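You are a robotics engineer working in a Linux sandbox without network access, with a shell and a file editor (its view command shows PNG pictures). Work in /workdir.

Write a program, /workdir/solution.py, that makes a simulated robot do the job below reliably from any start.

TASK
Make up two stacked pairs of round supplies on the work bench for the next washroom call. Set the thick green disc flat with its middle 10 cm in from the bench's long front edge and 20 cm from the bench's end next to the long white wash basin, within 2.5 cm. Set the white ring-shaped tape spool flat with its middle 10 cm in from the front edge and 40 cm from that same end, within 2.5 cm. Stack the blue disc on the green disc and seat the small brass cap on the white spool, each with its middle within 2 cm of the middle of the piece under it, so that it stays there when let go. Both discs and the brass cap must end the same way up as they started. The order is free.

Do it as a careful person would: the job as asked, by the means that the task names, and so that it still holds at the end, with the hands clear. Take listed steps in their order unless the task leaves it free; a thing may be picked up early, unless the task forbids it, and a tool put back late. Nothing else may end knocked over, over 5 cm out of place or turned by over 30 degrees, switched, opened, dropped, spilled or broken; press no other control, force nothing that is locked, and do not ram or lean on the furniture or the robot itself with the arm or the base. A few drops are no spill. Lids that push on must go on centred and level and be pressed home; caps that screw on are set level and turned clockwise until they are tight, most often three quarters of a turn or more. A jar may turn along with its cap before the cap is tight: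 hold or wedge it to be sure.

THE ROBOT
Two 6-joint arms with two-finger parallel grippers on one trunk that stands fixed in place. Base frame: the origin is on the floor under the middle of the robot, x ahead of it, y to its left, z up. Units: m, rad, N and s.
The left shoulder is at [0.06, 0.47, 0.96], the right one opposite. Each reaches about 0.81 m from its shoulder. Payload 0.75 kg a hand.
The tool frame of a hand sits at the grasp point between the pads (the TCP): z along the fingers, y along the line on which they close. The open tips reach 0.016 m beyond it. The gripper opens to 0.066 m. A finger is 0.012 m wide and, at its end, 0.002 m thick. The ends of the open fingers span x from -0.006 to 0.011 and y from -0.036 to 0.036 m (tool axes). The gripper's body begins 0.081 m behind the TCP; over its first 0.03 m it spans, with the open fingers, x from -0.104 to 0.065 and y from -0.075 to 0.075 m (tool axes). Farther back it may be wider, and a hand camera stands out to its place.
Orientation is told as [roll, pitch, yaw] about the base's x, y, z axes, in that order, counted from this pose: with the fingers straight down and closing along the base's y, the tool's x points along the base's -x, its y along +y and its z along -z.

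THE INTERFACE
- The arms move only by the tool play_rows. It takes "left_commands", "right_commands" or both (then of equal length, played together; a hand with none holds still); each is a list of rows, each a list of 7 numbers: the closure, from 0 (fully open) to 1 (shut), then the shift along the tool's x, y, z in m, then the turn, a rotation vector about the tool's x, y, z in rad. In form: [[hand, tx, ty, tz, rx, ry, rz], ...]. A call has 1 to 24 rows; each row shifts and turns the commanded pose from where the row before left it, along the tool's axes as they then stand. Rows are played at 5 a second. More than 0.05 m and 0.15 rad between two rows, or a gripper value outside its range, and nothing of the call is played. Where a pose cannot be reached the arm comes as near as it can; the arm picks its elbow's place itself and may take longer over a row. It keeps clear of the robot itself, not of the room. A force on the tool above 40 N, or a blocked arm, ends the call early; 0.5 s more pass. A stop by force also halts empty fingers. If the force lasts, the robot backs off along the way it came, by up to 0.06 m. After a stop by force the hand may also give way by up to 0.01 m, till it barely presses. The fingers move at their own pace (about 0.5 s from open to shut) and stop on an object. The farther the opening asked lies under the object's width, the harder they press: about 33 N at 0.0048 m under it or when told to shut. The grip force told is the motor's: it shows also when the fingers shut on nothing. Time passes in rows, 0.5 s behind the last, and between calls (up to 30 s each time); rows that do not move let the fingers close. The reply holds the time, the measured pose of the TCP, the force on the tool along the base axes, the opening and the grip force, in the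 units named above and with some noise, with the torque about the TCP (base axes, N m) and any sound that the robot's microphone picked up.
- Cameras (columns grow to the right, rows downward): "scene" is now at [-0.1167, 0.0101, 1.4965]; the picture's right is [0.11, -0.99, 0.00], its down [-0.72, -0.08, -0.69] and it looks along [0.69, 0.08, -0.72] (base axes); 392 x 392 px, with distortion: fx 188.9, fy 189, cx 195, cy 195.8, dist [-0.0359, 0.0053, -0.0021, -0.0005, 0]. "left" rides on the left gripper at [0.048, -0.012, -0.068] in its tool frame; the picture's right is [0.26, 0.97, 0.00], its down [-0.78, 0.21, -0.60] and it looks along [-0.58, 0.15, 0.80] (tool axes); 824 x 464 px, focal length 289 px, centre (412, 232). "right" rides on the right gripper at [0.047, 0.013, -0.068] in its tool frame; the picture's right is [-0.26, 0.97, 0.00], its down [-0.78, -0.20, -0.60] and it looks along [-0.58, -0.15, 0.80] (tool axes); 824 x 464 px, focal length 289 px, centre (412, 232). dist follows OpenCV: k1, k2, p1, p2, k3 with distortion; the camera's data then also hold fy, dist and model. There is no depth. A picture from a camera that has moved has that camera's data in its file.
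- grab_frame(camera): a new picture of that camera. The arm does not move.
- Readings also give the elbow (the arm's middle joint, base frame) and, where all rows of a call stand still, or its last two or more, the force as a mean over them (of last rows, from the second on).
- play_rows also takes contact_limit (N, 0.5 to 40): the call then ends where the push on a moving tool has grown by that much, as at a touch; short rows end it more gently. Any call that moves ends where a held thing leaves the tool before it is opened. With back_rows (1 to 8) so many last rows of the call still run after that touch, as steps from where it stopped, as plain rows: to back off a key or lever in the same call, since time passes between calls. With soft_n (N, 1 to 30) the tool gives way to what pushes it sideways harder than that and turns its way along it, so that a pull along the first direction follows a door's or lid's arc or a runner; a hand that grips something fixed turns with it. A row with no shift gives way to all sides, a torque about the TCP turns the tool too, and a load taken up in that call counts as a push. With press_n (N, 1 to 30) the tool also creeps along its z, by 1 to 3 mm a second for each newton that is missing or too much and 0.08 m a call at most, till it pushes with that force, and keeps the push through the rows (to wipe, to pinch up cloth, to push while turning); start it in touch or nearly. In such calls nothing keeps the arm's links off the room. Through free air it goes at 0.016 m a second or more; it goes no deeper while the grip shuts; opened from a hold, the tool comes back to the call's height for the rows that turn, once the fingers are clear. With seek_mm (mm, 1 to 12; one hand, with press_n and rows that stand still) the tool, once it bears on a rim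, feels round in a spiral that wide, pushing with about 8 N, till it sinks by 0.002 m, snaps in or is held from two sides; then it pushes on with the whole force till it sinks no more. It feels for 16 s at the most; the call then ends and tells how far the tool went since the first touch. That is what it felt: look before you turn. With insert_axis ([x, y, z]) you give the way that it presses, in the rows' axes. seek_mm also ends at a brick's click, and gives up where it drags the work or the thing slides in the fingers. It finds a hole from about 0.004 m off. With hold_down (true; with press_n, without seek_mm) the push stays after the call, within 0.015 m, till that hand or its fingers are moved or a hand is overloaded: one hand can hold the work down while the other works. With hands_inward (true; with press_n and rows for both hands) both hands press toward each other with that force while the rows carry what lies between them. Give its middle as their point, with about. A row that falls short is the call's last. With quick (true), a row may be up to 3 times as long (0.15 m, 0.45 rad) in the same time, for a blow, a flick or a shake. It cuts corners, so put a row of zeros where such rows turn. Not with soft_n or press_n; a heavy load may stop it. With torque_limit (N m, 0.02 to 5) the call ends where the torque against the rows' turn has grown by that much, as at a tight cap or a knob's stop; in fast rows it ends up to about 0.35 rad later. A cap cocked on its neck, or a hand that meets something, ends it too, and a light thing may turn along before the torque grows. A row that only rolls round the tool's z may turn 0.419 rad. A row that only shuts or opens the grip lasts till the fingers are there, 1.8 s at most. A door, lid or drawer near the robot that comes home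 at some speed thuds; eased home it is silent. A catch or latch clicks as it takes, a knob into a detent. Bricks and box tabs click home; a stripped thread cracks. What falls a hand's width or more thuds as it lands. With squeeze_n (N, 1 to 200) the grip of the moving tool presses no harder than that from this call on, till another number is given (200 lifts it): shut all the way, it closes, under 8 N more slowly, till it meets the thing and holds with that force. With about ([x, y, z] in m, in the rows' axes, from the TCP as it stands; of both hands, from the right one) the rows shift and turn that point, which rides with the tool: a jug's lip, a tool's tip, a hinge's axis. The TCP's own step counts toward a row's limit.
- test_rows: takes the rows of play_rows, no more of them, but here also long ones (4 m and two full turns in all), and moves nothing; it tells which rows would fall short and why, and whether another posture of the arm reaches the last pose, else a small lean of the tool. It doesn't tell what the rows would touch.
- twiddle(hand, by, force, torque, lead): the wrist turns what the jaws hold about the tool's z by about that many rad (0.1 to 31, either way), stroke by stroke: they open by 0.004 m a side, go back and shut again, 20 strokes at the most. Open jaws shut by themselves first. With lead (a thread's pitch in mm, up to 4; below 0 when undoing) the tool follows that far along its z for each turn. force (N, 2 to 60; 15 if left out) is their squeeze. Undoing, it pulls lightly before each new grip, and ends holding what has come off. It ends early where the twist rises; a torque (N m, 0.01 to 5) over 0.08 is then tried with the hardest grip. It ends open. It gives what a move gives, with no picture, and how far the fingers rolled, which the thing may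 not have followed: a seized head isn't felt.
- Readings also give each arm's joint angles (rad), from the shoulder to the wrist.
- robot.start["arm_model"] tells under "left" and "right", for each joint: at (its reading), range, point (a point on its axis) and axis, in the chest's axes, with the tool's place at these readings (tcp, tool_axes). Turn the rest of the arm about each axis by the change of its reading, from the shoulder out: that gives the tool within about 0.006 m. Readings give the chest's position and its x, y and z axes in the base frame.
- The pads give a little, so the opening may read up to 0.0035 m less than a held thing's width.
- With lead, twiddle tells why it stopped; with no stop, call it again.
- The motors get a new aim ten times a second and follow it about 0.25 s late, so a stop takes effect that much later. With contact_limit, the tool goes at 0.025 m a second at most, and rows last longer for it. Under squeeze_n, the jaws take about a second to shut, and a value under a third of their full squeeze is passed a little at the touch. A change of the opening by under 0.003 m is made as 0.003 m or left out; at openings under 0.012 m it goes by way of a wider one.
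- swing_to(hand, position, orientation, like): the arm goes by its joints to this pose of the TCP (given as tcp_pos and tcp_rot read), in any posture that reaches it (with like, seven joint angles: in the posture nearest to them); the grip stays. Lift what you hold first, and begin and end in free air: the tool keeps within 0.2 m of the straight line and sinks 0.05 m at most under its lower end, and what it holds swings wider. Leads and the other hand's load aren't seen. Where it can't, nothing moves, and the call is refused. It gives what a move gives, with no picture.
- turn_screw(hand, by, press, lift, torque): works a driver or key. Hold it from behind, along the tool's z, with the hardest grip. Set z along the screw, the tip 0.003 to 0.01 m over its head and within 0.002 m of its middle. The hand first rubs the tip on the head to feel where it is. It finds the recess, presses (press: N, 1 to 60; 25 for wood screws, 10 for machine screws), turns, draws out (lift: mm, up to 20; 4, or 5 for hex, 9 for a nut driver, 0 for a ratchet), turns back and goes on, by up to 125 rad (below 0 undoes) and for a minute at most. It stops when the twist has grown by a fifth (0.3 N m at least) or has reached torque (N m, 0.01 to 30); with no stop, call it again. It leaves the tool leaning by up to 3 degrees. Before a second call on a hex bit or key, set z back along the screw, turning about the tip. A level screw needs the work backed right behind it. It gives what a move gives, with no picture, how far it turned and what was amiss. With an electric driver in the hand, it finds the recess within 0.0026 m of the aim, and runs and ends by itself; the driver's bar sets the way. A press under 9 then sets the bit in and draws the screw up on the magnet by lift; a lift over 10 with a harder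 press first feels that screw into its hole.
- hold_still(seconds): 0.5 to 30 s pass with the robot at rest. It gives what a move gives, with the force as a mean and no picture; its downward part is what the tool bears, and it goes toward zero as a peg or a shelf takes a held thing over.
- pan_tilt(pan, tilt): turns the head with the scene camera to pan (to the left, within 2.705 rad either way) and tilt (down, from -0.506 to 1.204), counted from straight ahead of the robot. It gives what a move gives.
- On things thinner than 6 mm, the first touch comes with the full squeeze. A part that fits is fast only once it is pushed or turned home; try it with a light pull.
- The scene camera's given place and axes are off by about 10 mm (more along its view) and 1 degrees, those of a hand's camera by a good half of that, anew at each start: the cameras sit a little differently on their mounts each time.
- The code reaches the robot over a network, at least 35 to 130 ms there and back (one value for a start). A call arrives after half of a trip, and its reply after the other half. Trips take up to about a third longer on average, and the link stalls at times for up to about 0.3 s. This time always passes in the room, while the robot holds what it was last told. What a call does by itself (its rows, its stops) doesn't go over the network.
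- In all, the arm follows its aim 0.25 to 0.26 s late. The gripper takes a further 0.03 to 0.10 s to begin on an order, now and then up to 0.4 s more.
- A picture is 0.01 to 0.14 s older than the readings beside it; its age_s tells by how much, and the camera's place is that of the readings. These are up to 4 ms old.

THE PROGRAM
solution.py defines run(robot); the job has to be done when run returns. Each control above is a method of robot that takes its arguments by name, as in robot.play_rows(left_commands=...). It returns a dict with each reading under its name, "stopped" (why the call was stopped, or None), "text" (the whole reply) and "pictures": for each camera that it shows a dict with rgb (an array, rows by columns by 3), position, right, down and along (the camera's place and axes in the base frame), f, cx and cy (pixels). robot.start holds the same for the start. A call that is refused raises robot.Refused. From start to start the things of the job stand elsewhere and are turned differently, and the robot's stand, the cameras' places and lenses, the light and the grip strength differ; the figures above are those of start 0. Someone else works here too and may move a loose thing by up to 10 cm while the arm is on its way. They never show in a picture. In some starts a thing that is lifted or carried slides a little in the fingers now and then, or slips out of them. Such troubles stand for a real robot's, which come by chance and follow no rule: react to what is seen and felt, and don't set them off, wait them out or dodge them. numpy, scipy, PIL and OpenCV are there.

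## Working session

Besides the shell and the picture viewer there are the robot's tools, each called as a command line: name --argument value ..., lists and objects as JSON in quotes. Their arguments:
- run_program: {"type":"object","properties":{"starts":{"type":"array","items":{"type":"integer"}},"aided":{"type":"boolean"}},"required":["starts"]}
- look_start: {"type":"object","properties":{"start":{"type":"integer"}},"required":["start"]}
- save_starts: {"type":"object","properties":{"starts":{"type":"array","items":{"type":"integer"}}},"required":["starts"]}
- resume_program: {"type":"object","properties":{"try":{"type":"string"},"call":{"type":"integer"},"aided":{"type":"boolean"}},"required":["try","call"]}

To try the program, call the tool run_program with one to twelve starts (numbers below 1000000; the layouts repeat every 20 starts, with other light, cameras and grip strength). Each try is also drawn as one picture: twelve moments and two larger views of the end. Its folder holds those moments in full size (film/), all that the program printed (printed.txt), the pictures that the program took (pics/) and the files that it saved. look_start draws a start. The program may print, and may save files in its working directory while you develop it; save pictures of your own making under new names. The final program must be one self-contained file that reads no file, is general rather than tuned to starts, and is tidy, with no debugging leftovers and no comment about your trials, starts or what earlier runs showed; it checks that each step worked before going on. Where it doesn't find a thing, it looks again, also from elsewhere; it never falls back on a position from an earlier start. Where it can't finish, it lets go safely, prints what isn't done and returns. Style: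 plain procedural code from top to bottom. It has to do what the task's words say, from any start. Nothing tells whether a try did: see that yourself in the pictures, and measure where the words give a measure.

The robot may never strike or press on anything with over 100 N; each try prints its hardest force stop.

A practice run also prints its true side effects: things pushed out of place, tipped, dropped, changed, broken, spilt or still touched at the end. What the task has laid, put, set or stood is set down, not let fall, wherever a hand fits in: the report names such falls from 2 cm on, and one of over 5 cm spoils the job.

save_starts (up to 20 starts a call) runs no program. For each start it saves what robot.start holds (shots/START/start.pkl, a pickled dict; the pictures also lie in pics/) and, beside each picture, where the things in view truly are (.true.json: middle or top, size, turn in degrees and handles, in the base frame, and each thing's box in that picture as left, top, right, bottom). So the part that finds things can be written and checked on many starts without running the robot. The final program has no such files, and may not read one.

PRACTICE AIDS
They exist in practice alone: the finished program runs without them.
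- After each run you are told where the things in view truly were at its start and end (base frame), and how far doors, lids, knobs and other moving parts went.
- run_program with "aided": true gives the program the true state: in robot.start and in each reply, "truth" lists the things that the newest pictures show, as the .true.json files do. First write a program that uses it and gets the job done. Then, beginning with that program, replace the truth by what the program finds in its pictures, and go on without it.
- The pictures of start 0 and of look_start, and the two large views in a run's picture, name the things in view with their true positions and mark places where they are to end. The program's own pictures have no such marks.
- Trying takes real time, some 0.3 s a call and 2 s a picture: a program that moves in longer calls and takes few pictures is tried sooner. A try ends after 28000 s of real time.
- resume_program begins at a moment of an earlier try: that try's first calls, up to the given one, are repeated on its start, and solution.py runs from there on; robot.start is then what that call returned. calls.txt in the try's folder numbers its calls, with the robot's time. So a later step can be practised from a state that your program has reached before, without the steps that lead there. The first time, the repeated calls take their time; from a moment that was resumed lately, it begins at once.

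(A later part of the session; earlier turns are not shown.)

```bash
cd /workdir; sed -n 1,300p dev/p_do.py
```

```text
# ---------------------------------------------------------------- planning

def grasp_pose(name, place, tilt, yaw):
    """The tool's pose with its fingertips low at both sides of a piece, a little past its middle."""
    axes = tool_axes(tilt, yaw)
    lean = np.sin(tilt) * (0.006 * heading(yaw) + 0.0052 * UP)
    return place + lean + UP * PIECES[name].tip_gap - TIP * axes[:, 2], axes


def pinch_pose(name, place, tilt, yaw):
    """The tool's pose with its fingertips just past the middle of a tipped piece."""
    axes = tool_axes(tilt, yaw)
    return place + UP * PIECES[name].height / 2 - (TIP - 0.004) * axes[:, 2], axes


def raised(pose, up, back=0.0):
    """The pose lifted by up, and drawn back along the fingers by back."""
    return pose[0] + up * UP - back * pose[1][:, 2], pose[1]


def hover(pose):
    return raised(pose, 0.065 + 0.05 * pose[1][2, 2], 0.05)


def open_width(name):
    return min(FULL_OPENING, PIECES[name].width + 0.022)


def hand_points(opening):
    """Points on the outside of the fingers, and on the lowest parts of the hand and its camera (tool axes)."""
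    fingers = [[across * (0.0052 + 0.33 * up), side * (opening / 2 + 0.001 + outer * 0.33 * up), TIP - up]
               for up in np.arange(0, 0.061, 0.006) for side in (-1, 1) for across in (-1, 1) for outer in (0, 1)]
    rail = [[0.03, y, z] for y in np.linspace(-0.08, 0.08, 9) for z in (-0.06, -0.08, -0.1)]
    camera = [[x, y, z] for x, z in ((0.045, -0.062), (0.065, -0.072), (0.068, -0.09), (0.068, -0.11))
              for y in (-0.028, 0, 0.028)]
    back = [[-0.104, y, z] for y in (-0.04, 0, 0.04) for z in (-0.081, -0.11)]
    return np.array(fingers + rail + camera + back)


def bearing_of(arm, place):
    return np.arctan2(place[1] - arm.shoulder[1], place[0] - arm.shoulder[0])


def grasp_cost(arm, name, pose, places):
    """How awkward a grasp is, by the arm's stretch, the wrist's bend and swerve and the room left to the other pieces."""
    swerve = np.arccos(np.clip(pose[1][:, 1] @ heading(bearing_of(arm, pose[0]) + np.pi / 2), -1, 1))
    poses = as_read(arm, pose), as_read(arm, hover(pose))
    stretch = max(np.linalg.norm(wrist_of(arm, each)) for each in poses) / arm.reach
    bend = min(wrist_bend(arm, each) for each in poses)
    short = max(0, stretch - MOST_STRETCH) * arm.reach
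    if swerve > 1.7 or bend < 0.12 or short > 0.55 * PIECES[name].radius:
        return np.inf
    hand = pose[0] + hand_points(open_width(name)) @ pose[1].T
    gap = min((np.maximum(np.hypot(*(hand - spot)[:, :2].T) - PIECES[other].radius,
                          hand[:, 2] - spot[2] - PIECES[other].height).min() for other, spot in places.items()), default=1)
    if gap < 0.002:
        return np.inf
    return ((max(0, stretch - 0.92) / 0.03) ** 2 + (short / 0.002) ** 2 + (max(0, 0.014 - gap) / 0.004) ** 2
            + (swerve / 0.7) ** 2 + (max(0, 0.3 - bend) / 0.1) ** 2)


def neighbours(name, place, places):
    """The places of the other pieces, but for the one that this piece rests on."""
    return {other: spot for other, spot in places.items() if other != name and flat_distance(spot, place) > 0.02}


def best_yaw(arm, name, place, tilt, places):
    """The cost and yaw of the best grasp of an upright piece at this tilt."""
    return min((grasp_cost(arm, name, grasp_pose(name, place, tilt, yaw), neighbours(name, place, places)), yaw)
               for yaw in bearing_of(arm, place) + np.radians(np.arange(-90, 91, 15)))


def plan_carry(job, name, origin, target, places):
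    """The hand, tilt and yaws that carry a piece best from origin to target, or None."""
    plans = []
    for arm in job.arms.values():
        if max(flat_distance(origin, arm.shoulder), flat_distance(target, arm.shoulder)) > arm.reach + arm.hand_length:
            continue
        for tilt in np.radians(np.arange(20, 61, 5)):
            (cost_up, yaw_up), (cost_down, yaw_down) = (best_yaw(arm, name, end, tilt, places) for end in (origin, target))
            cost = cost_up + cost_down + 2 * ((tilt - 0.35) / 0.3) ** 2
            if cost < np.inf:
                plans.append(SimpleNamespace(cost=cost, arm=arm, name=name, origin=origin, target=target, tilt=tilt,
                                             yaw_up=yaw_up, yaw_down=yaw_down, support=None, final=False))
    return min(plans, key=lambda plan: plan.cost, default=None)


def at_goal(job, lower):
    """Whether a lower piece stands at its goal; once it is set there, the two hands' views may differ a little."""
    slack = 0.017 if lower in job.set_down else 0.008
    return lower in job.places and flat_distance(job.places[lower], job.goals[lower]) < slack


def stacked(job, lower, upper):
    return lower in job.places and upper in job.places and flat_distance(job.places[lower], job.places[upper]) < 0.013


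def finished(job, name):
    return any(at_goal(job, lower) and (name == lower or name == upper and stacked(job, lower, upper))
               for lower, upper, _ in STACKS)


def destination(job, name):
    """Where a piece is to end, and on what."""
    for lower, upper, _ in STACKS:
        if name == upper:
            below = job.places[lower] if at_goal(job, lower) else job.goals[lower]
            return below + UP * PIECES[lower].height, lower
    return job.goals[name], None


def crowding(job, name, place, room):
    """The other pieces that would be nearer than room to this one at that place."""
    return [other for other, spot in job.places.items()
            if other != name and flat_distance(spot, place) < PIECES[name].radius + PIECES[other].radius + room]


def lying_on(job, name):
    return [other for other in crowding(job, name, job.places[name], -0.006) if PIECES[other].width < PIECES[name].width]


def shoulder_distance(job, place):
    return min(flat_distance(place, arm.shoulder) for arm in job.arms.values())


def free_spots(job, name, origin):
    """Places on the bench where a piece is in nobody's way, the handiest first."""
    target = destination(job, name)[0]
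    spots = [job.corner + [along, inward] @ bench_axes(job)
             for along in np.arange(0.08, 0.8, 0.02) for inward in np.arange(0.045, 0.15, 0.02)]
    spots = [spot for spot in spots if not crowding(job, name, spot, 0.035) and flat_distance(spot, origin) > 0.025
             and all(flat_distance(spot, goal) > 0.085 for goal in job.goals.values())
             and abs(spot[1]) < 0.43 and shoulder_distance(job, spot) < 0.69]
    return sorted(spots, key=lambda spot: flat_distance(spot, origin) + 0.5 * flat_distance(spot, target)
                  + 2 * max(0, shoulder_distance(job, spot) - 0.65))


def plan_aside(job, name):
    """A plan to set a piece aside, at a spot from where it can go on to its end with ease."""
    origin, (target, support) = job.places[name], destination(job, name)
    later = {**job.places, **job.goals} if support else job.places
    plans = []
    for spot in free_spots(job, name, origin)[:30]:
        plan = plan_carry(job, name, origin, spot, job.places)
        onward = plan and plan_carry(job, name, spot, target, later)
        if onward:
            plans.append((plan.cost + onward.cost + 20 * flat_distance(origin, spot), len(plans), plan))
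        if len(plans) == 8:
            break
    return min(plans)[2] if plans else None


def plan_home(job, name):
    """A plan to bring a piece to its end, if all is ready there."""
    target, support = destination(job, name)
    if (support and not at_goal(job, support)) or set(crowding(job, name, target, 0.02)) - {support}:
        return None
    plan = plan_carry(job, name, job.places[name], target, job.places)
    if plan is None or plan.cost > 8 + 10 * job.asides[name]:
        return None
    plan.support, plan.final = support, True
    return plan


def next_plan(job):
    """What to carry next. Far pieces come nearer first, while the bench is free for a flat hand."""
    lowers, uppers, _ = zip(*STACKS)
    open_names = [name for name in lowers + uppers if name in job.places and not finished(job, name)]
    loose = [name for name in open_names if not lying_on(job, name)]
    far = [name for name in loose if name in uppers and shoulder_distance(job, job.places[name]) > 0.715]
    in_the_way = [other for name in open_names if name in lowers
                  for other in lying_on(job, name) + crowding(job, name, job.goals[name], 0.02) if other in loose]
    ready = [name for name in loose if name in lowers or at_goal(job, destination(job, name)[1])]
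    for planner, names in ((plan_aside, far), (plan_home, loose), (plan_aside, in_the_way + ready + loose)):
        for name in names:
            plan = planner(job, name)
            if plan:
                return plan
    return None


def turns_left(arm, name, spot, axis):
    """About how many more turns a piece needs once it is let go with this axis. They are widest near the shoulder."""
    if axis[2] > 0.77:
        return 4 * (1 - axis[2])
    far = max(0, flat_distance(spot, arm.shoulder) - 0.49) / 0.1
    if axis[2] < -PIECES[name].steady:
        return 3 + far
    lengthwise = (axis @ heading(bearing_of(arm, spot))) ** 2
    return 1.2 + far + 0.5 * lengthwise + 0.6 * min(1, axis[2] / PIECES[name].steady) ** 2


def plan_righting(job, arm, name, axis):
    """The grasp and the release that leave a tipped piece upright, or else lying handier for that; or None."""
    piece, place, tilts = PIECES[name], job.places[name], np.radians(np.arange(-35, 56, 10))
    others = neighbours(name, place, job.places)
    grasps, releases = [], []
    for tilt, skew in product(tilts, np.radians(np.arange(0, 360, 15))):
        pose = pinch_pose(name, place, tilt, np.arctan2(axis[1], axis[0]) + skew)
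        endwise = (pose[1][:, 1] @ axis) ** 2
        cost = grasp_cost(arm, name, pose, others) + 30 * endwise * (1 - endwise) * piece.width / piece.height
        if cost < np.inf:
            grasps.append((cost, pose))
    spots = [np.r_[spot[:2], arm.level] for spot in free_spots(job, name, place)]
    spots = spots[:18:3] + sorted(spots, key=lambda spot: flat_distance(spot, arm.shoulder))[:4]
    for spot, tilt, swerve in product(spots, tilts, np.linspace(-1.5, 1.5, 7)):
        pose = pinch_pose(name, spot, tilt, bearing_of(arm, spot) + swerve)
        cost = grasp_cost(arm, name, pose, others) + 5 * flat_distance(spot, place)
        if cost < np.inf:
            releases.append((cost, pose, spot))
    plans, before = [], turns_left(arm, name, place, axis)
    for (cost_up, grasp), (cost_down, release, spot) in product(grasps, releases):
        turned = release[1] @ grasp[1].T @ axis
        higher = piece.radius * np.hypot(*turned[:2]) + piece.height / 2 * (abs(turned[2]) - 1)
        after = turns_left(arm, name, spot, turned)
        plans.append(SimpleNamespace(cost=cost_up + cost_down + 10 * after + 30 * (after > before - 0.3),
                                     grasp=grasp, release=raised(release, higher), spot=spot))
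    return min(plans, key=lambda plan: plan.cost, default=None)


# ---------------------------------------------------------------- the steps

def overview_pose(hand, position, tilt):
    """A pose that has the front edge of the bench run across the hand's picture."""
    return np.array(position), tool_axes(tilt, -0.26 if hand == "left" else 0.26)


def rest_pose(hand):
    return overview_pose(hand, (0.36, 0.38 if hand == "left" else -0.38, 1.12), 0.35)


def rest(job, arm):
    if not arm.resting:
        move(job, arm, rest_pose(arm.hand), tolerance=0.03)
        arm.resting = True


def make_room(job, arm):
    for other in job.arms.values():
        if other is not arm:
            rest(job, other)


def unwind(job, arm):
    """Lift an empty hand clear and swing it to rest, which untwists its wrist and tells what pose is commanded."""
    pose = read_pose(job.reading, arm.hand)
    if pose[0][2] < 1.0:
        move_once(job, arm, raised(pose, 1.0 - pose[0][2], 0.03), 0.015, trim=False, in_free_air=False)
    position, axes = rest_pose(arm.hand)
    angles = Rotation.from_matrix(axes @ FINGERS_DOWN).as_euler("xyz")
    try:
        job.reading = job.robot.swing_to(hand=arm.hand, position=position.tolist(), orientation=angles.tolist(),
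                                         like=PLAIN_POSTURE)
        arm.aim = read_pose(job.reading, arm.hand) if job.reading["stopped"] else (position, axes)
    except job.robot.Refused:
        rest(job, arm)
    set_opening(job, arm, FULL_OPENING)
    arm.resting = True


def survey(job):
    """Find all pieces anew, and the bench if it isn't known yet, from as many viewpoints as it takes."""
    job.places = {}
    bench_known = job.corner is not None
    for count, (hand, position, tilt) in enumerate(VIEWPOINTS, 1):
        arm = job.arms[hand]
        make_room(job, arm)
        move(job, arm, overview_pose(hand, position, tilt), tolerance=0.03)
        view = look(job, arm)
        if not bench_known:
            measure_bench(job, arm, view)
        ready = bench_known or (min(len(job.front_points), len(job.end_points)) >= 2
                                and all(arm.eye_match for arm in job.arms.values()))
        if count >= 2 and ready and len(job.places) == len(PIECES):
            return
    if job.corner is None:
        raise Trouble("the bench's corner is not to be seen")


def sighting(view, name):
    if name not in view.found:
        raise Trouble(f"the {PIECES[name].label} is not where it was")
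    return view.found[name].place


def grip(job, arm, name, held_at, least_width):
    set_opening(job, arm, 0)
    arm.least_opening = least_width - 0.008
    if not arm.least_opening < opening_of(job, arm) < PIECES[name].width + 0.011:
        raise Trouble(f"the fingers missed the {PIECES[name].label}")
    arm.held, arm.held_at = name, held_at * [1, 0, 1]
    job.set_down.discard(name)
    del job.places[name]


def pick_up(job, plan):
    """Grip a piece. False if it turns out to stand elsewhere, so that the plan has to be made again."""
    arm, name = plan.arm, plan.name
    make_room(job, arm)
```

```bash
cd /workdir; sed -n 301,570p dev/p_do.py; cat dev/dbg.py dev/ed.py dev/lib.py
```

```text
    pose = grasp_pose(name, plan.origin, plan.tilt, plan.yaw_up)
    move(job, arm, hover(pose))
    set_opening(job, arm, open_width(name))
    for up, back in ((0.012, 0.018), (0, 0)):
        place = sighting(look(job, arm), name)
        if flat_distance(place, plan.origin) > 0.012:
            move(job, arm, hover(pose))
            return False
        pose = grasp_pose(name, place, plan.tilt, plan.yaw_up)
        move(job, arm, raised(pose, up, back), tolerance=0.003, step=0.01)
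    for _ in range(3):
        view = look(job, arm)
        place = sighting(view, name)
        pose = grasp_pose(name, place, plan.tilt, plan.yaw_up)
        nearest = within_reach(arm, as_read(arm, pose))[0]
        if np.linalg.norm(nearest - view.tcp) < 0.0035:
            break
        if flat_distance(nearest, view.tcp) > 0.012:
            raise Trouble(f"the {PIECES[name].label} is not between the fingers")
        move(job, arm, pose, tolerance=0.002, step=0.01)
    arm.level = place[2] - sum(PIECES[other].height for other in job.places if name in lying_on(job, other))
    grip(job, arm, name, view.tool.T @ (place - view.tcp), PIECES[name].width)
    return True


def holding_pose(arm, place, tilt, yaw):
    """The tool's pose that brings the held piece to this place."""
    axes = tool_axes(tilt, yaw)
    return place - axes @ arm.held_at, axes


def carry_height(job, arm, origin, target):
    """How high the held piece has to go: low, but over all that stands along its way."""
    way = np.linspace(origin, target, 30)
    near = {other for point in way for other in crowding(job, arm.held, point, 0.03)}
    tops = [job.places[other][2] + PIECES[other].height + 0.012 for other in near]
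    return max([arm.level + 0.02] + tops)


def carry(job, plan):
    """Lift the held piece a little, and bring it over its target."""
    arm = plan.arm
    origin = tcp_of(job, arm) + tool_axes(plan.tilt, plan.yaw_up) @ arm.held_at
    height = carry_height(job, arm, origin, plan.target)
    lifted = raised(holding_pose(arm, origin, plan.tilt, plan.yaw_up), 0.75 * (height - origin[2]), 0.3 * (height - origin[2]))
    move(job, arm, lifted, tolerance=0.005, step=0.01)
    move(job, arm, holding_pose(arm, np.r_[plan.target[:2], height], plan.tilt, plan.yaw_down), tolerance=0.006, step=0.015)


def aim_held(job, plan):
    """See how the held piece sits in the hand now, and where exactly it is to go."""
    arm = plan.arm
    view = look(job, arm)
    if arm.held in view.found:
        arm.held_at = view.tool.T @ (view.found[arm.held].place - view.tcp)
    if plan.support:
        if not shows_colour(view, plan.support, job.places[plan.support]):
            sighting(view, plan.support)
        top = job.places[plan.support] + UP * PIECES[plan.support].height
        if flat_distance(top, plan.target) > 0.015:
            raise Trouble(f"the {PIECES[plan.support].label} has been moved")
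        plan.target = top
    else:
        plan.target = np.r_[plan.target[:2], arm.level]
    if set(crowding(job, arm.held, plan.target, 0.005)) - {plan.support}:
        raise Trouble(f"the place for the {PIECES[arm.held].label} is taken")
    return plan.target - view.tcp - view.tool @ arm.held_at


def touch_down(job, arm, gap):
    """Lower the held piece by the gap under it, and on till it bears."""
    for depth in [gap + 0.004] + [0.005] * 3:
        position, axes = read_pose(job.reading, arm.hand)
        move_once(job, arm, (position - depth * UP, axes), 0.005, trim=False, in_free_air=False)
        if position[2] - tcp_of(job, arm)[2] < depth - 0.003:
            break
    relax(job, arm)


def let_go(job, arm):
    """Open the fingers and draw the hand back up."""
    name, arm.held = arm.held, None
    set_opening(job, arm, open_width(name))
    position, axes = read_pose(job.reading, arm.hand)
    pose = position, arm.twist @ axes
    move(job, arm, raised(pose, 0.02, 0.01), step=0.01)
    move(job, arm, hover(pose), step=0.015)
    set_opening(job, arm, FULL_OPENING)


def put_down(job, plan):
    """Centre the held piece just over its target, set it down and see that it stays there."""
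    arm, name = plan.arm, plan.name
    way = aim_held(job, plan)
    for _ in range(3):
        move(job, arm, holding_pose(arm, plan.target + 0.006 * UP, plan.tilt, plan.yaw_down), tolerance=0.002, step=0.01)
        way = aim_held(job, plan)
        if np.hypot(*way[:2]) < (0.0025 if plan.support else 0.005):
            break
    touch_down(job, arm, max(0.0, -way[2]))
    job.last_seen[name] = plan.target
    let_go(job, arm)
    if flat_distance(sighting(look(job, arm), name), plan.target) < 0.008 and plan.final:
        job.set_down.add(name)


def carry_aside(job, arm):
    """Bring the held piece to a free spot and set it down there."""
    axes = arm.twist @ read_pose(job.reading, arm.hand)[1]
    tilt, yaw = np.arccos(-axes[2, 2]), np.arctan2(axes[1, 2], axes[0, 2])
    for spot in free_spots(job, arm.held, tcp_of(job, arm) + axes @ arm.held_at):
        cost, yaw_down = best_yaw(arm, arm.held, spot, tilt, job.places)
        if cost < 6:
            plan = SimpleNamespace(arm=arm, name=arm.held, target=spot, tilt=tilt, yaw_up=yaw, yaw_down=yaw_down,
                                   support=None, final=False)
            carry(job, plan)
            put_down(job, plan)
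            return


def free_hands(job):
    """Set down what a hand still holds, on a free spot if it can get there, and bring the open hands to rest."""
    for arm in job.arms.values():
        if arm.held:
            try:
                carry_aside(job, arm)
            except Trouble as trouble:
                print(f"Note: {trouble}.")
        if arm.held:
            touch_down(job, arm, max(0.0, tcp_of(job, arm)[2] - arm.level - 0.02))
            job.last_seen[arm.held], arm.held = np.r_[tcp_of(job, arm)[:2], arm.level], None
        if not arm.resting:
            set_opening(job, arm, max(opening_of(job, arm) + 0.022, 0.042))
            unwind(job, arm)


def examine(job, arm, name):
    """Look at a piece from three sides. Its axis if it has tipped, else None."""
    place = job.last_seen[name]
    job.places.pop(name, None)
    make_room(job, arm)
    views = []
    for tilt, swerve in ((0.7, 0.6), (0.4, 0), (0.7, -0.6)):
        move(job, arm, hover(grasp_pose(name, place, tilt, bearing_of(arm, place) + swerve)))
        view = look(job, arm)
        view.hidden = view.fingers
        views.append(view)
    fits = [view.found[name] for view in views if name in view.found and view.found[name].score > 0.8]
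    if len(fits) < len(views):
        fits = find_tipped(job, views, name)
        if len(fits) < 2:
            return None
        place = np.mean([fit.middle for fit in fits], axis=0) - UP * PIECES[name].height / 2
        job.places[name], job.last_seen[name], job.doubts[name] = place, place, 0.004
    axis = sum(fit.axes[:, 2] for fit in fits)
    axis /= np.linalg.norm(axis)
    if sum(top_side(name, fit) for fit in fits) @ axis < 0:
        axis = -axis
    return axis if axis[2] < 0.96 else None


def nearest_arm(job, place):
    return min(job.arms.values(), key=lambda arm: flat_distance(place, arm.shoulder))


def turn_over(job, arm, name, axis, plan):
    """Pinch a tipped piece, turn it with the hand and set it down on a free spot."""
    place, (position, axes) = job.places[name], plan.grasp
    move(job, arm, hover(plan.grasp))
    set_opening(job, arm, open_width(name))
    for up, back in ((0.012, 0.018), (0, 0)):
        follow_tipped(job, take_view(job, arm), name, axis)
        grasp = position + job.places[name] - place, axes
        move(job, arm, raised(grasp, up, back), tolerance=0.0025, step=0.01)
    grip(job, arm, name, axes.T @ (place - position), PIECES[name].height)
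    height = carry_height(job, arm, place, plan.spot) + 0.003
    move(job, arm, raised(grasp, max(0.01, height - place[2])), tolerance=0.005, step=0.01)
    halfway = np.r_[(place + plan.spot)[:2] / 2, height + 0.01]
    move(job, arm, pinch_pose(name, halfway, 0.45, bearing_of(arm, halfway)), step=0.015)
    move(job, arm, raised(plan.release, height - arm.level), tolerance=0.005, step=0.015)
    move(job, arm, raised(plan.release, 0.008), tolerance=0.003, step=0.01)
    touch_down(job, arm, 0.008)
    job.last_seen[name] = plan.spot
    let_go(job, arm)


def set_upright(job, name):
    """See whether a piece has tipped, and turn it back if so, in as many goes as it takes."""
    job.handled = name
    for _ in range(5):
        arm = nearest_arm(job, job.last_seen[name])
        axis = examine(job, arm, name)
        if axis is None:
            return
        print(f"Note: the {PIECES[name].label} has tipped.")
        plan = plan_righting(job, arm, name, axis)
        if plan:
            turn_over(job, arm, name, axis, plan)
        elif arm is nearest_arm(job, job.last_seen[name]):
            break
    raise Trouble(f"the {PIECES[name].label} is not upright")


def carry_all(job):
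    """Carry piece after piece as long as there is a plan. Tells how many plans were taken up."""
    for count in range(20):
        plan = next_plan(job)
        if plan is None:
            break
        job.handled = plan.name
        if pick_up(job, plan):
            carry(job, plan)
            put_down(job, plan)
            job.asides[plan.name] += not plan.final
    return count


def inspect(job, lower, upper):
    """Look at a stack afresh from close by."""
    del job.places[lower]
    job.handled = upper
    if examine(job, nearest_arm(job, job.last_seen[upper]), upper) is not None or not stacked(job, lower, upper):
        raise Trouble(f"the {PIECES[upper].label} is not to be seen on the {PIECES[lower].label}")


def left_over(job):
    return [piece.label for name, piece in PIECES.items() if not (job.goals and finished(job, name))]


def work(job):
    """Do the job, and start again from a survey when a step fails, till all is in place or nothing more can be done."""
    for _ in range(12):
        try:
            free_hands(job)
            survey(job)
            for name in PIECES:
                if name in job.last_seen and (name == job.handled or name not in job.places):
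                    set_upright(job, name)
            carried = carry_all(job)
            if left_over(job) and not carried:
                return
            if not left_over(job):
                for lower, upper, _ in STACKS:
                    inspect(job, lower, upper)
            if not left_over(job):
                return
        except (Trouble, job.robot.Refused) as trouble:
            print(f"Note: {trouble}.")


def run(robot):
    job = SimpleNamespace(
        robot=robot, reading=robot.start, arms={hand: describe_arm(robot.start, hand) for hand in HANDS},
        places={}, doubts={}, last_seen={}, front_points=[], end_points=[], corner=None, along=None, goals={},
        asides=dict.fromkeys(PIECES, 0), set_down=set(), handled=None)
    try:
        work(job)
        free_hands(job)
    except (Trouble, robot.Refused) as trouble:
        print(f"Stopped: {trouble}.")
    print(f"Not in place: {', '.join(left_over(job))}." if left_over(job) else "Both stacks are in place.")


# ---- debugging wrappers
import pickle, traceback
np.set_printoptions(precision=1,suppress=True,linewidth=220)
NM={'rim block':'green','cistern tablet':'blue','thread tape spool':'spool','brass stop end':'cap'}
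LOG=[];OUT=[]
def say(*a): OUT.append(' '.join(str(x) for x in a))
def _wrap():
    g=globals();o={k:g[k] for k in('move_once','look','next_plan','relax','set_opening','run','measure_bench','find_tipped','plan_righting')}
    def move_once(job,arm,target,step,trim,in_free_air=True):
        h=arm.hand;q0=joints_of(job,arm,read_pose(job.reading,h));p0=tcp_of(job,arm)
        st=o['move_once'](job,arm,target,step,trim,in_free_air);q=joints_of(job,arm,read_pose(job.reading,h))
        if q[2]<.75: say('      dq',(q-q0)[[1,2,4]]*1e3,'lag',(q-joints_of(job,arm,arm.aim))[[1,2,4]]*1e3,'rise',arm.lag_rising[[1,2,4]]*1e3,'fall',arm.lag_falling[[1,2,4]]*1e3)
        say('  %5.1f move'%job.reading['clock'],h[0],target[0]*1e3,'trim' if trim else '' if in_free_air else 'TOUCH %s'%((tcp_of(job,arm)-p0)*1e3),'err',(tcp_of(job,arm)-target[0])*1e3,'elb %.2f j4 %.1f j5 %.2f'%tuple(job.reading[h+'_joint angles'][3:6]),'F',job.reading[h+'_wrist_force'],'op',job.reading[h+'_opening'],'' if st else 'STOP '+(job.reading['stopped'] or 'short')[:70],job.reading.get('sound') or '')
        return st
    def relax(job,arm):
        b=tcp_of(job,arm);o['relax'](job,arm);say('        relax',(tcp_of(job,arm)-b)*1e3,job.reading[arm.hand+'_wrist_force'],job.reading['stopped'] or '')
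    def set_opening(job,arm,w):
        b=tcp_of(job,arm);o['set_opening'](job,arm,w);say('        opening',round(w,4),opening_of(job,arm),job.reading[arm.hand+'_grasp_force'],(tcp_of(job,arm)-b)*1e3,job.reading['stopped'] or '')
    def look(job,arm):
        gf=job.robot.grab_frame;box={}
        class R:
            def grab_frame(s,camera): box['r']=gf(camera=camera);return box['r']
        real=job.robot;job.robot=R()
        pre=pickle.dumps((arm,job.reading,job.places,job.doubts,job.last_seen,job.corner,job.along))
        try: v=o['look'](job,arm)
        finally: job.robot=real
        T={NM[t['name']]:np.r_[t['centre'][:2],t['foot_top_z'][0]] for t in box['r'].get('truth',[]) if t['name'] in NM}
        TT={NM[t['name']]:t for t in box['r'].get('truth',[]) if t['name'] in NM}
        LOG.append(dict(pre=pre,p=v.picture,T=T,TT=TT))
        s=''.join(' TILT %s %s %s'%(n,t['tilt'],t['centre']) for n,t in TT.items() if t['tilt']>3)
        for n,f in v.found.items(): s+=' |%s %s%s %.2f d%.0f'%(n,np.round(f.place*1e3).astype(int),np.round((f.place-T[n])*1e3).astype(int) if n in T else '',f.score,f.doubt*1e3)
        if arm.held in v.found: s+=' held_at %s'%(v.tool.T@(v.found[arm.held].place-v.tcp)*1e3)
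        say('        LOOK',len(LOG)-1,arm.hand[0],'tw',np.degrees(turn_vector(arm.twist)),'eye %.2f'%arm.eye_match,s)
        return v
    def measure_bench(job,arm,view):
        o['measure_bench'](job,arm,view);say('        bench',np.array(job.front_points).reshape(-1,3)[:,0]*1e3,np.array(job.end_points).reshape(-1,3)[:,1]*1e3,{k:v*1e3 for k,v in job.goals.items()})
    def next_plan(job):
        p=o['next_plan'](job)
        say('PLAN',p and (p.name,p.arm.hand,p.origin*1e3,p.target*1e3,p.support,'tilt %.0f yaw %.0f %.0f cost %.1f'%(*np.degrees([p.tilt,p.yaw_up,p.yaw_down]),p.cost)))
        return p
    def find_tipped(job,views,name):
        import time;t=time.process_time();r=o['find_tipped'](job,views,name)
        say('TIPPED?',name,r and r[0].middle*1e3,['%.0f/%.0f %.2f'%(np.degrees(np.arccos(f.axes[2,2])),np.degrees(np.arctan2(f.axes[1,2],f.axes[0,2])),f.score) for f in r],'%.1fs'%(time.process_time()-t),'truth',[(l['TT'][name]['centre'],l['TT'][name]['tilt'],l['TT'][name]['yaw']) for l in LOG[-3:] if name in l['TT']][-1:])
        return r
    def plan_righting(job,arm,name,axis):
        p=o['plan_righting'](job,arm,name,axis)
        ty=lambda a:'tilt %.0f yaw %.0f'%(np.degrees(np.arctan2(-a[2,0],-a[2,2])),np.degrees(np.arctan2(-a[0,1],a[1,1])))
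        say('RIGHTING',p and (arm.hand,'up',ty(p.grasp[1]),'down',ty(p.release[1]),p.spot*1e3,'cost %.1f'%p.cost,'lean after %.0f'%np.degrees(np.arccos((p.release[1]@p.grasp[1].T@axis)[2]))))
        return p
    def run(robot):
        try: o['run'](robot)
        finally:
            open('trace.txt','w').write('\n'.join(OUT)+'\n');pickle.dump(LOG,open('log.pkl','wb'))
    import builtins
    def pr(*a): say('PRINT',*a);builtins.print(*a)
    g.update(move_once=move_once,look=look,next_plan=next_plan,relax=relax,set_opening=set_opening,run=run,measure_bench=measure_bench,find_tipped=find_tipped,plan_righting=plan_righting,print=pr)
_wrap()

def sub(f,*pairs):
    s=open(f).read()
    for a,b in pairs:
        assert s.count(a)==1,(a,s.count(a))
        s=s.replace(a,b)
    open(f,'w').write(s)
def between(f,a,b,new):
    s=open(f).read();i=s.index(a);j=s.index(b,i) if b else len(s)
    open(f,'w').write(s[:i]+new+s[j:])
import pickle,sys,time,glob,json
import numpy as np
def load(names=('p_head','p_arm','p_see')):
    g={}
    exec(''.join(open(f'/workdir/dev/{n}.py').read() for n in names),g)
    return g
NM={'rim block':'green','cistern tablet':'blue','thread tape spool':'spool','brass stop end':'cap'}
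np.set_printoptions(precision=1,suppress=True,linewidth=220)
```

```bash
cd /workdir; cat dev/an26.py; python3 dev/an26.py 2>&1 | tail -50; ls runs | tail -30
```

```text
# where pieces were found after they had been moved by someone else
import pickle,glob,re,sys,json
import numpy as np
rows=[];n=0
for run in sorted(glob.glob('/workdir/runs/0*_start*')):
    try: L=pickle.load(open(run+'/log.pkl','rb'));tr=open(run+'/trace.txt').read().split('\n')
    except Exception: continue
    if not L or not any(l.get('T') for l in L) or not any(t.startswith('PLAN') for t in tr): continue
    n+=1;last={};name=None
    for t in tr:
        m=re.match(r"PLAN \('(\w+)'",t)
        if m: name=m.group(1)
        if t.strip().startswith('opening 0 ') or 'DROP' in t or 'slipped' in t: last.pop(name,None)
        if 'DROP' in t: break
        m=re.search(r'LOOK (\d+)',t)
        if m:
            l=L[int(m.group(1))]
            held=pickle.loads(l['pre'])[0].held if 'pre' in l else None
            for k,p in l['T'].items():
                if k==held: last.pop(k,None);continue
                if k in last and np.hypot(*(p-last[k])[:2])>.02:
                    d=lambda q:min(np.hypot(q[0]-.06,q[1]-s) for s in(.47,-.47))
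                    rows.append((run[-11:],k,name,last[k][:2],p[:2],np.hypot(*(p-last[k])[:2]),d(last[k]),d(p)))
                last[k]=p
print(n,'runs')
for r in sorted(rows,key=lambda r:-r[7]): print(r[0],r[1],r[2],r[3],r[4],'%.3f  %.3f -> %.3f'%r[5:])
84 runs
/023_start8 blue blue [ 0.66  -0.005] [ 0.739 -0.047] 0.089  0.759 -> 0.800
011_start17 blue blue [ 0.656 -0.046] [ 0.748 -0.083] 0.099  0.731 -> 0.789
/023_start4 blue blue [0.617 0.024] [0.709 0.024] 0.092  0.714 -> 0.787
018_start17 blue blue [ 0.656 -0.046] [0.684 0.013] 0.065  0.731 -> 0.773
/017_start5 green green [ 0.687 -0.15 ] [ 0.699 -0.069] 0.082  0.704 -> 0.754
011_start23 green green [ 0.645 -0.182] [ 0.683 -0.093] 0.097  0.652 -> 0.728
017_start13 blue blue [0.549 0.029] [0.617 0.008] 0.071  0.658 -> 0.724
/023_start3 blue blue [0.542 0.039] [0.598 0.012] 0.062  0.647 -> 0.707
011_start18 green green [ 0.645 -0.162] [ 0.716 -0.221] 0.092  0.661 -> 0.702
/022_start1 green green [ 0.635 -0.219] [ 0.665 -0.132] 0.092  0.627 -> 0.693
018_start16 blue blue [ 0.531 -0.028] [ 0.608 -0.047] 0.079  0.646 -> 0.692
018_start14 green green [ 0.65  -0.179] [ 0.655 -0.119] 0.060  0.658 -> 0.691
/021_start9 green green [ 0.602 -0.168] [ 0.69  -0.194] 0.092  0.620 -> 0.688
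011_start19 blue blue [ 0.524 -0.062] [ 0.588 -0.053] 0.065  0.618 -> 0.673
/010_start5 cap cap [0.565 0.164] [0.648 0.163] 0.083  0.590 -> 0.663
/018_start9 green green [ 0.602 -0.168] [ 0.672 -0.218] 0.086  0.620 -> 0.662
010_start10 green green [ 0.629 -0.309] [ 0.696 -0.289] 0.070  0.591 -> 0.661
/022_start9 green green [ 0.602 -0.168] [ 0.665 -0.213] 0.077  0.620 -> 0.657
011_start21 green green [ 0.635 -0.219] [ 0.681 -0.257] 0.060  0.627 -> 0.657
/018_start1 green blue [ 0.604 -0.11 ] [ 0.621 -0.13 ] 0.026  0.652 -> 0.656
/010_start1 green green [ 0.635 -0.219] [ 0.622 -0.132] 0.088  0.627 -> 0.656
/022_start3 blue blue [0.548 0.039] [ 0.539 -0.031] 0.071  0.651 -> 0.650
018_start12 cap cap [0.574 0.202] [0.648 0.203] 0.074  0.580 -> 0.646
/008_start0 green green [ 0.563 -0.231] [ 0.63  -0.169] 0.091  0.557 -> 0.645
/017_start1 blue blue [ 0.603 -0.042] [ 0.547 -0.048] 0.056  0.691 -> 0.644
/009_start8 green green [ 0.646 -0.194] [ 0.607 -0.152] 0.057  0.648 -> 0.633
018_start11 green green [ 0.536 -0.174] [ 0.618 -0.177] 0.082  0.561 -> 0.630
009_start11 green green [ 0.536 -0.174] [ 0.621 -0.204] 0.090  0.561 -> 0.621
/010_start3 cap cap [0.549 0.272] [0.635 0.238] 0.092  0.528 -> 0.620
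020_start14 cap cap [0.533 0.189] [0.542 0.138] 0.052  0.550 -> 0.585
019_start12
019_start14
019_start15
019_start19
019_start2
020_start10
020_start12
020_start14
020_start15
020_start16
020_start19
020_start2
021_start0
021_start1
021_start12
021_start3
021_start5
021_start9
022_start1
022_start12
022_start2
022_start3
022_start7
022_start9
023_start11
023_start13
023_start3
023_start4
023_start7
023_start8
```

```bash
cd /workdir; for s in 4 8; do echo == $s; f=$(ls -d runs/*023*start$s 2>/dev/null | head -1); echo $f; grep -n "PLAN\|PRINT" $f/trace.txt | head -30; done
```

```text
== 4
runs/023_start4
20:PLAN ('green', 'right', array([ 530.8, -171.1,  865. ]), array([601.9, -57.3, 864.4]), None, 'tilt 35 yaw 32 37 cost 1.5')
45:PLAN ('blue', 'left', array([618.4,  24.4, 869.8]), array([549. ,  24.1, 864.4]), None, 'tilt 45 yaw -39 -42 cost 4.9')
54:PLAN ('blue', 'left', array([707.5,  17.3, 859.7]), array([549. ,  24.1, 864.4]), None, 'tilt 60 yaw -35 -87 cost 37.8')
65:PRINT Note: the fingers missed the blue disc.
85:PLAN None
90:PRINT Not in place: blue.
== 8
runs/023_start8
20:PLAN ('blue', 'left', array([657.9,  -5.2, 864.3]), array([546. , -30.7, 863.1]), None, 'tilt 50 yaw -38 -31 cost 11.8')
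26:PLAN ('green', 'right', array([ 647.1, -200. ,  864.8]), array([ 600.9, -110.8,  863.1]), None, 'tilt 30 yaw 25 34 cost 0.7')
50:PLAN None
65:PLAN None
69:PRINT Not in place: blue.
```

```bash
cd /workdir; sed -n 1,20p runs/023_start4/trace.txt | cut -c1-260; echo ...; sed -n 44,92p runs/023_start4/trace.txt | cut -c1-260; echo; echo ======; sed -n 15,30p runs/023_start8/trace.txt | cut -c1-260
```

```text
        opening 0.088 0.066 0.2 [-0.4 -0.2 -0.1] 
        opening 0.066 0.066 0.0 [-0.6  0.8  0.1] 
        opening 0.088 0.066 0.0 [0.  0.1 0.2] 
        opening 0.066 0.066 0.1 [-0.3 -0.2 -0.5] 
   11.1 move l [ 400.  240. 1100.]  err [-0.9 -0.1  3.5] elb 1.61 j4 -0.2 j5 1.21 F [-9.2, 8.9, -6.1] op 0.066  
        LOOK 0 l tw [-3.   0.3  1.1] eye 0.98  |cap [590 312 861][7 1 1] 0.98 d9 |blue [622  28 864][5 4 4] 0.98 d10 |spool [568 418 863][5 0 3] 1.00 d9 |green [ 537 -171  861][7 2 1] 0.99 d11
        bench [509.3] [] {}
   14.9 move l [ 360.  380. 1120.]  err [-4.7  1.6  4.7] elb 1.78 j4 -0.1 j5 1.39 F [10.9, -5.2, 6.1] op 0.066  
   17.6 move r [ 420. -220. 1060.]  err [ 0.  -0.1  3.3] elb 1.60 j4 -0.2 j5 1.16 F [-10.8, -9.6, -6.5] op 0.066  
        LOOK 1 r tw [-3.5  0.6 -1.8] eye 1.00  |green [ 526 -170  866][-4  3  6] 0.98 d7
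        bench [509.3 494.6] [-254.6] {'green': array([597.1, -55.5, 864.4])}
   21.7 move r [ 360. -380. 1120.]  err [-3.9 -0.7  3.7] elb 1.81 j4 0.1 j5 1.34 F [12.1, 4.9, 6.1] op 0.066  
   25.3 move l [ 440.  100. 1040.]  err [ 0.2  0.4 -1.8] elb 1.21 j4 -0.3 j5 1.24 F [-11.8, 16.0, -7.7] op 0.066  
        LOOK 2 l tw [-2.8  1.1  1.2] eye 0.98  |cap [591 313 860][8 2 0] 0.97 d9 |blue [619  26 865][2 2 5] 0.99 d8 |spool [571 420 861][8 2 1] 0.89 d10 |green [ 536 -172  862][6 1 2] 0.96 d8
        bench [509.3 494.6 509. ] [-254.6] {'green': array([600.9, -55.8, 863.3])}
   29.9 move l [ 360.  380. 1120.]  err [-3.1  1.5  2.2] elb 1.79 j4 -0.1 j5 1.37 F [7.7, -4.1, 4.1] op 0.066  
   32.1 move r [ 440. -320. 1040.]  err [-0.1  1.5  0.7] elb 1.72 j4 0.0 j5 1.13 F [-13.3, -5.5, -6.0] op 0.066  
        LOOK 3 r tw [-3.4  1.4 -1.1] eye 1.00  |green [ 531 -171  865][1 2 5] 0.86 d7
        bench [509.3 494.6 509.  499.8] [-254.6 -258.1] {'green': array([601.9, -57.3, 864.4])}
PLAN ('green', 'right', array([ 530.8, -171.1,  865. ]), array([601.9, -57.3, 864.4]), None, 'tilt 35 yaw 32 37 cost 1.5')
...
        LOOK 9 r tw [-3.1  0.6 -1. ] eye 1.00  |cap [587 323 865][ 4 12  5] 0.84 d14 |blue [618  24 870][ 1  0 10] 0.93 d5 |spool [565 415 869][ 2 -3  9] 0.81 d21 |green [607 -55 870][ 2  2 10] 0.98 d4
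PLAN ('blue', 'left', array([618.4,  24.4, 869.8]), array([549. ,  24.1, 864.4]), None, 'tilt 45 yaw -39 -42 cost 4.9')
   72.3 move r [ 360. -380. 1120.]  err [-4.1 -0.2  8.6] elb 1.80 j4 0.1 j5 1.34 F [8.7, 3.9, 3.7] op 0.066  
   77.0 move l [585.2  50.9 954.8]  err [ 0.2 -1.4 -4.3] elb 1.06 j4 -0.0 j5 0.61 F [-17.5, 13.4, -0.4] op 0.066  
        opening 0.065 0.066 0.0 [ 0.1 -0.6  0.4] 
        LOOK 10 l tw [-3.4  0.4  2.3] eye 0.98  |blue [617  18 860][ 0 -6  0] 0.98 d4 |green [607 -63 859][ 2 -6 -1] 0.95 d5
   81.3 move l [601.9  30.8 905. ]  err [-1.  -0.4 -2.1] elb 0.91 j4 -0.0 j5 0.62 F [-21.4, 17.8, 0.6] op 0.066  
        LOOK 11 l tw [-3.4  0.3  2.2] eye 0.98  |blue [707  17 860][-2 -7  0] 0.91 d5 |green [607 -64 859][ 2 -7 -1] 0.86 d4
   83.1 move l [584.2  44.9 945.3]  err [ -1.3  -0.4 -16.7] elb 1.03 j4 -0.0 j5 0.64 F [20.5, -15.6, -3.2] op 0.066  
   84.1 move l [584.2  44.9 945.3]  err [-0.3 -0.8 -6.8] elb 1.02 j4 -0.0 j5 0.65 F [0.3, -1.2, -7.3] op 0.066  
PLAN ('blue', 'left', array([707.5,  17.3, 859.7]), array([549. ,  24.1, 864.4]), None, 'tilt 60 yaw -35 -87 cost 37.8')
   87.8 move l [664.9  47.  942.2]  err [ 1.1 -0.7  4.3] elb 0.83 j4 0.0 j5 0.38 F [-16.9, 11.1, 1.2] op 0.066  
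        opening 0.065 0.066 0.1 [0.2 0.  0.2] 
        LOOK 12 l tw [-3.6  0.1  2.1] eye 0.98  |blue [707  14 860][ -2 -10   0] 0.86 d4
      dq [ 252.6 -348.2  118.2] lag [ 7.2 18.   1.7] rise [ 8.1  2.7 -0.8] fall [45.2 17.8  4.2]
   93.0 move l [687.5  28.2 898.5]  err [-0.6  0.1  0.3] elb 0.48 j4 0.0 j5 0.49 F [-27.9, 20.9, 1.3] op 0.066  
        LOOK 13 l tw [-3.6  0.1  1.9] eye 0.98  |blue [709  14 859][  0 -10  -1] 0.95 d3
      dq [ 72.3 -73.2  -8.3] lag [-15.7  59.9 -23.5] rise [ -3.9   6.7 -12.8] fall [41.2 29.8  0.2]
   94.9 move l [692.4  25.7 876.5]  err [-0.3  1.2  2.4] elb 0.41 j4 -0.0 j5 0.49 F [-10.8, 8.9, 3.8] op 0.066  
        LOOK 14 l tw [-3.5  0.2  2. ] eye 0.98  |blue [711  13 859][  2 -11  -1] 0.96 d2
        opening 0 0.0 15.5 [-0.8 -0.6 -2. ] 
PRINT Note: the fingers missed the blue disc.
        opening 0.042 0.0418 0.0 [-0.3  0.2 -1.7] 
      dq [-264.9   67.7  207.9] lag [57.9 10.9  0.2] rise [ -3.9   6.7 -12.8] fall [41.2 29.8  0.2]
  101.6 move l [ 670.1   41.1 1015.9] TOUCH [-20.   14.3 134.8] err [ 0.9 -0.3 -5.9] elb 0.49 j4 -0.0 j5 0.69 F [-2.0, 1.1, -8.6] op 0.0418  
        opening 0.066 0.066 0.1 [-0.3  1.9 -0.6] 
  107.7 move l [ 400.  240. 1100.]  err [ 2.4 -1.5  3. ] elb 1.58 j4 -0.2 j5 1.25 F [-4.9, 6.4, -2.7] op 0.066  
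        LOOK 15 l tw [-2.9  0.8  1. ] eye 0.98  |cap [594 312 857][11  1 -3] 0.99 d9 |spool [571 418 861][8 0 1] 1.00 d9 |green [615 -58 859][10 -1 -1] 0.95 d11
  110.5 move l [ 360.  380. 1120.]  err [-4.2  2.4  6.8] elb 1.78 j4 -0.1 j5 1.39 F [11.0, -5.2, 6.9] op 0.066  
  113.2 move r [ 420. -220. 1060.]  err [ 0.4 -0.9 -0.6] elb 1.64 j4 -0.1 j5 1.09 F [-11.3, -9.3, -6.6] op 0.066  
        LOOK 16 r tw [-3.3  0.3 -1.5] eye 1.00 
  116.4 move r [ 360. -380. 1120.]  err [-3.8 -0.2  2.6] elb 1.80 j4 0.1 j5 1.36 F [10.1, 2.9, 6.4] op 0.066  
      dq [ 1458.  -1426.1  -176.2] lag [ 4.1  4.9 -6.6] rise [ 1.2 -0.8 -6.6] fall [32.2 10.4  5.5]
  122.0 move l [615.9  67.  944.2]  err [ 0.4 -1.8 -0.4] elb 0.34 j4 -0.5 j5 1.22 F [3.1, -1.9, 4.4] op 0.066  
        LOOK 17 l tw [-3.1  0.5  0.7] eye 0.98  |blue [730   9 865][ 4 -2  5] 0.94 d5
      dq [-69.7  18.8 177.2] lag [  0.   15.9 -12.3] rise [  0.5   0.3 -10. ] fall [32.  13.7  4.3]
  125.3 move l [594.6  96.  945.3]  err [ 0.4 -0.1 -0.8] elb 0.36 j4 -0.0 j5 1.40 F [-2.9, 1.3, 2.1] op 0.066  
        LOOK 18 l tw [-3.2  0.1  1.2] eye 0.99  |blue [728   9 861][ 2 -2  1] 0.99 d7 |green [610 -59 860][ 5 -2  0] 0.83 d6
      dq [  51.7  -18.2 -145.3] lag [ 3.4  1.5 -7.3] rise [ 2.2 -2.1 -8.4] fall [32.6  6.4  4.9]
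  128.1 move l [623.5  87.1 944.2]  err [1.  0.1 1.9] elb 0.35 j4 0.4 j5 1.25 F [0.2, -2.1, 4.3] op 0.066  
        LOOK 19 l tw [-3.5 -0.5  1.9] eye 0.99  |blue [724   5 855][-2 -6 -5] 0.98 d6 |green [605 -64 853][ 0 -7 -7] 0.87 d6
PLAN None
        opening 0.088 0.066 0.1 [-0.6  0.5 -3.3] 
      dq [-134.5   23.1  133. ] lag [44.4 19.7 -8. ] rise [ 2.2 -2.1 -8.4] fall [32.6  6.4  4.9]
  132.4 move l [ 617.4  104.5 1024. ] TOUCH [-17.8  23.6  68.2] err [-11.3   6.8 -13. ] elb 0.39 j4 0.4 j5 1.38 F [20.3, -9.3, 1.7] op 0.066  
        opening 0.066 0.066 0.2 [-0.4  0.4 -0.4] 
PRINT Not in place: blue.

======
        bench [502.2 501.2 501.1] [-308.8] {'green': array([ 601.1, -108.8,  863.3])}
   29.1 move l [ 360.  380. 1120.]  err [-2.9  2.3 -1.4] elb 1.83 j4 -0.0 j5 1.32 F [4.7, -2.9, -1.4] op 0.066  
   31.3 move r [ 440. -320. 1040.]  err [ 0.  -1.4 -1.1] elb 1.70 j4 -0.0 j5 1.18 F [-12.9, -6.4, -5.3] op 0.066  
        LOOK 3 r tw [-0.6 -0.7  0.3] eye 1.00  |green [ 646 -197  864][ 0 -3  4] 0.99 d8
        bench [502.2 501.2 501.1 501.1] [-308.8 -312.8] {'green': array([ 600.9, -110.8,  863.1])}
PLAN ('blue', 'left', array([657.9,  -5.2, 864.3]), array([546. , -30.7, 863.1]), None, 'tilt 50 yaw -38 -31 cost 11.8')
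   36.4 move r [ 360. -380. 1120.]  err [-1.5  0.6  1.5] elb 1.77 j4 0.0 j5 1.39 F [7.4, 4.4, 1.2] op 0.066  
   41.6 move l [621.9  23.4 948.6]  err [-1.   1.7 -7.2] elb 0.89 j4 -0.1 j5 0.51 F [-22.2, 17.6, -1.6] op 0.066  
        opening 0.065 0.066 0.1 [ 0.  -0.2  0.1] 
        LOOK 4 l tw [ 1.6 -0.4 -0.7] eye 0.99  |blue [739 -51 866][ 0 -4  6] 0.99 d6 |green [ 647 -200  865][ 1 -6  5] 0.98 d7
   44.7 move l [621.9  23.4 948.6] trim err [ 0.3  1.  -1.3] elb 0.86 j4 0.0 j5 0.54 F [-23.0, 16.2, -1.4] op 0.066  
PLAN ('green', 'right', array([ 647.1, -200. ,  864.8]), array([ 600.9, -110.8,  863.1]), None, 'tilt 30 yaw 25 34 cost 0.7')
   51.6 move l [ 360.  380. 1120.]  err [ 1.4 -2.2  2. ] elb 1.78 j4 0.0 j5 1.37 F [3.1, -1.0, -7.0] op 0.066  
   55.7 move r [ 619.8 -212.5  952.2]  err [ 3.7  1.3 -2.3] elb 1.09 j4 0.0 j5 0.91 F [-22.2, -11.1, -4.6] op 0.066  
        opening 0.066 0.066 0.1 [0.1 0.2 0.2] 
        LOOK 5 r tw [-0.5 -0.8  0.1] eye 1.00  |green [ 650 -196  862][ 4 -2  2] 0.99 d3
```

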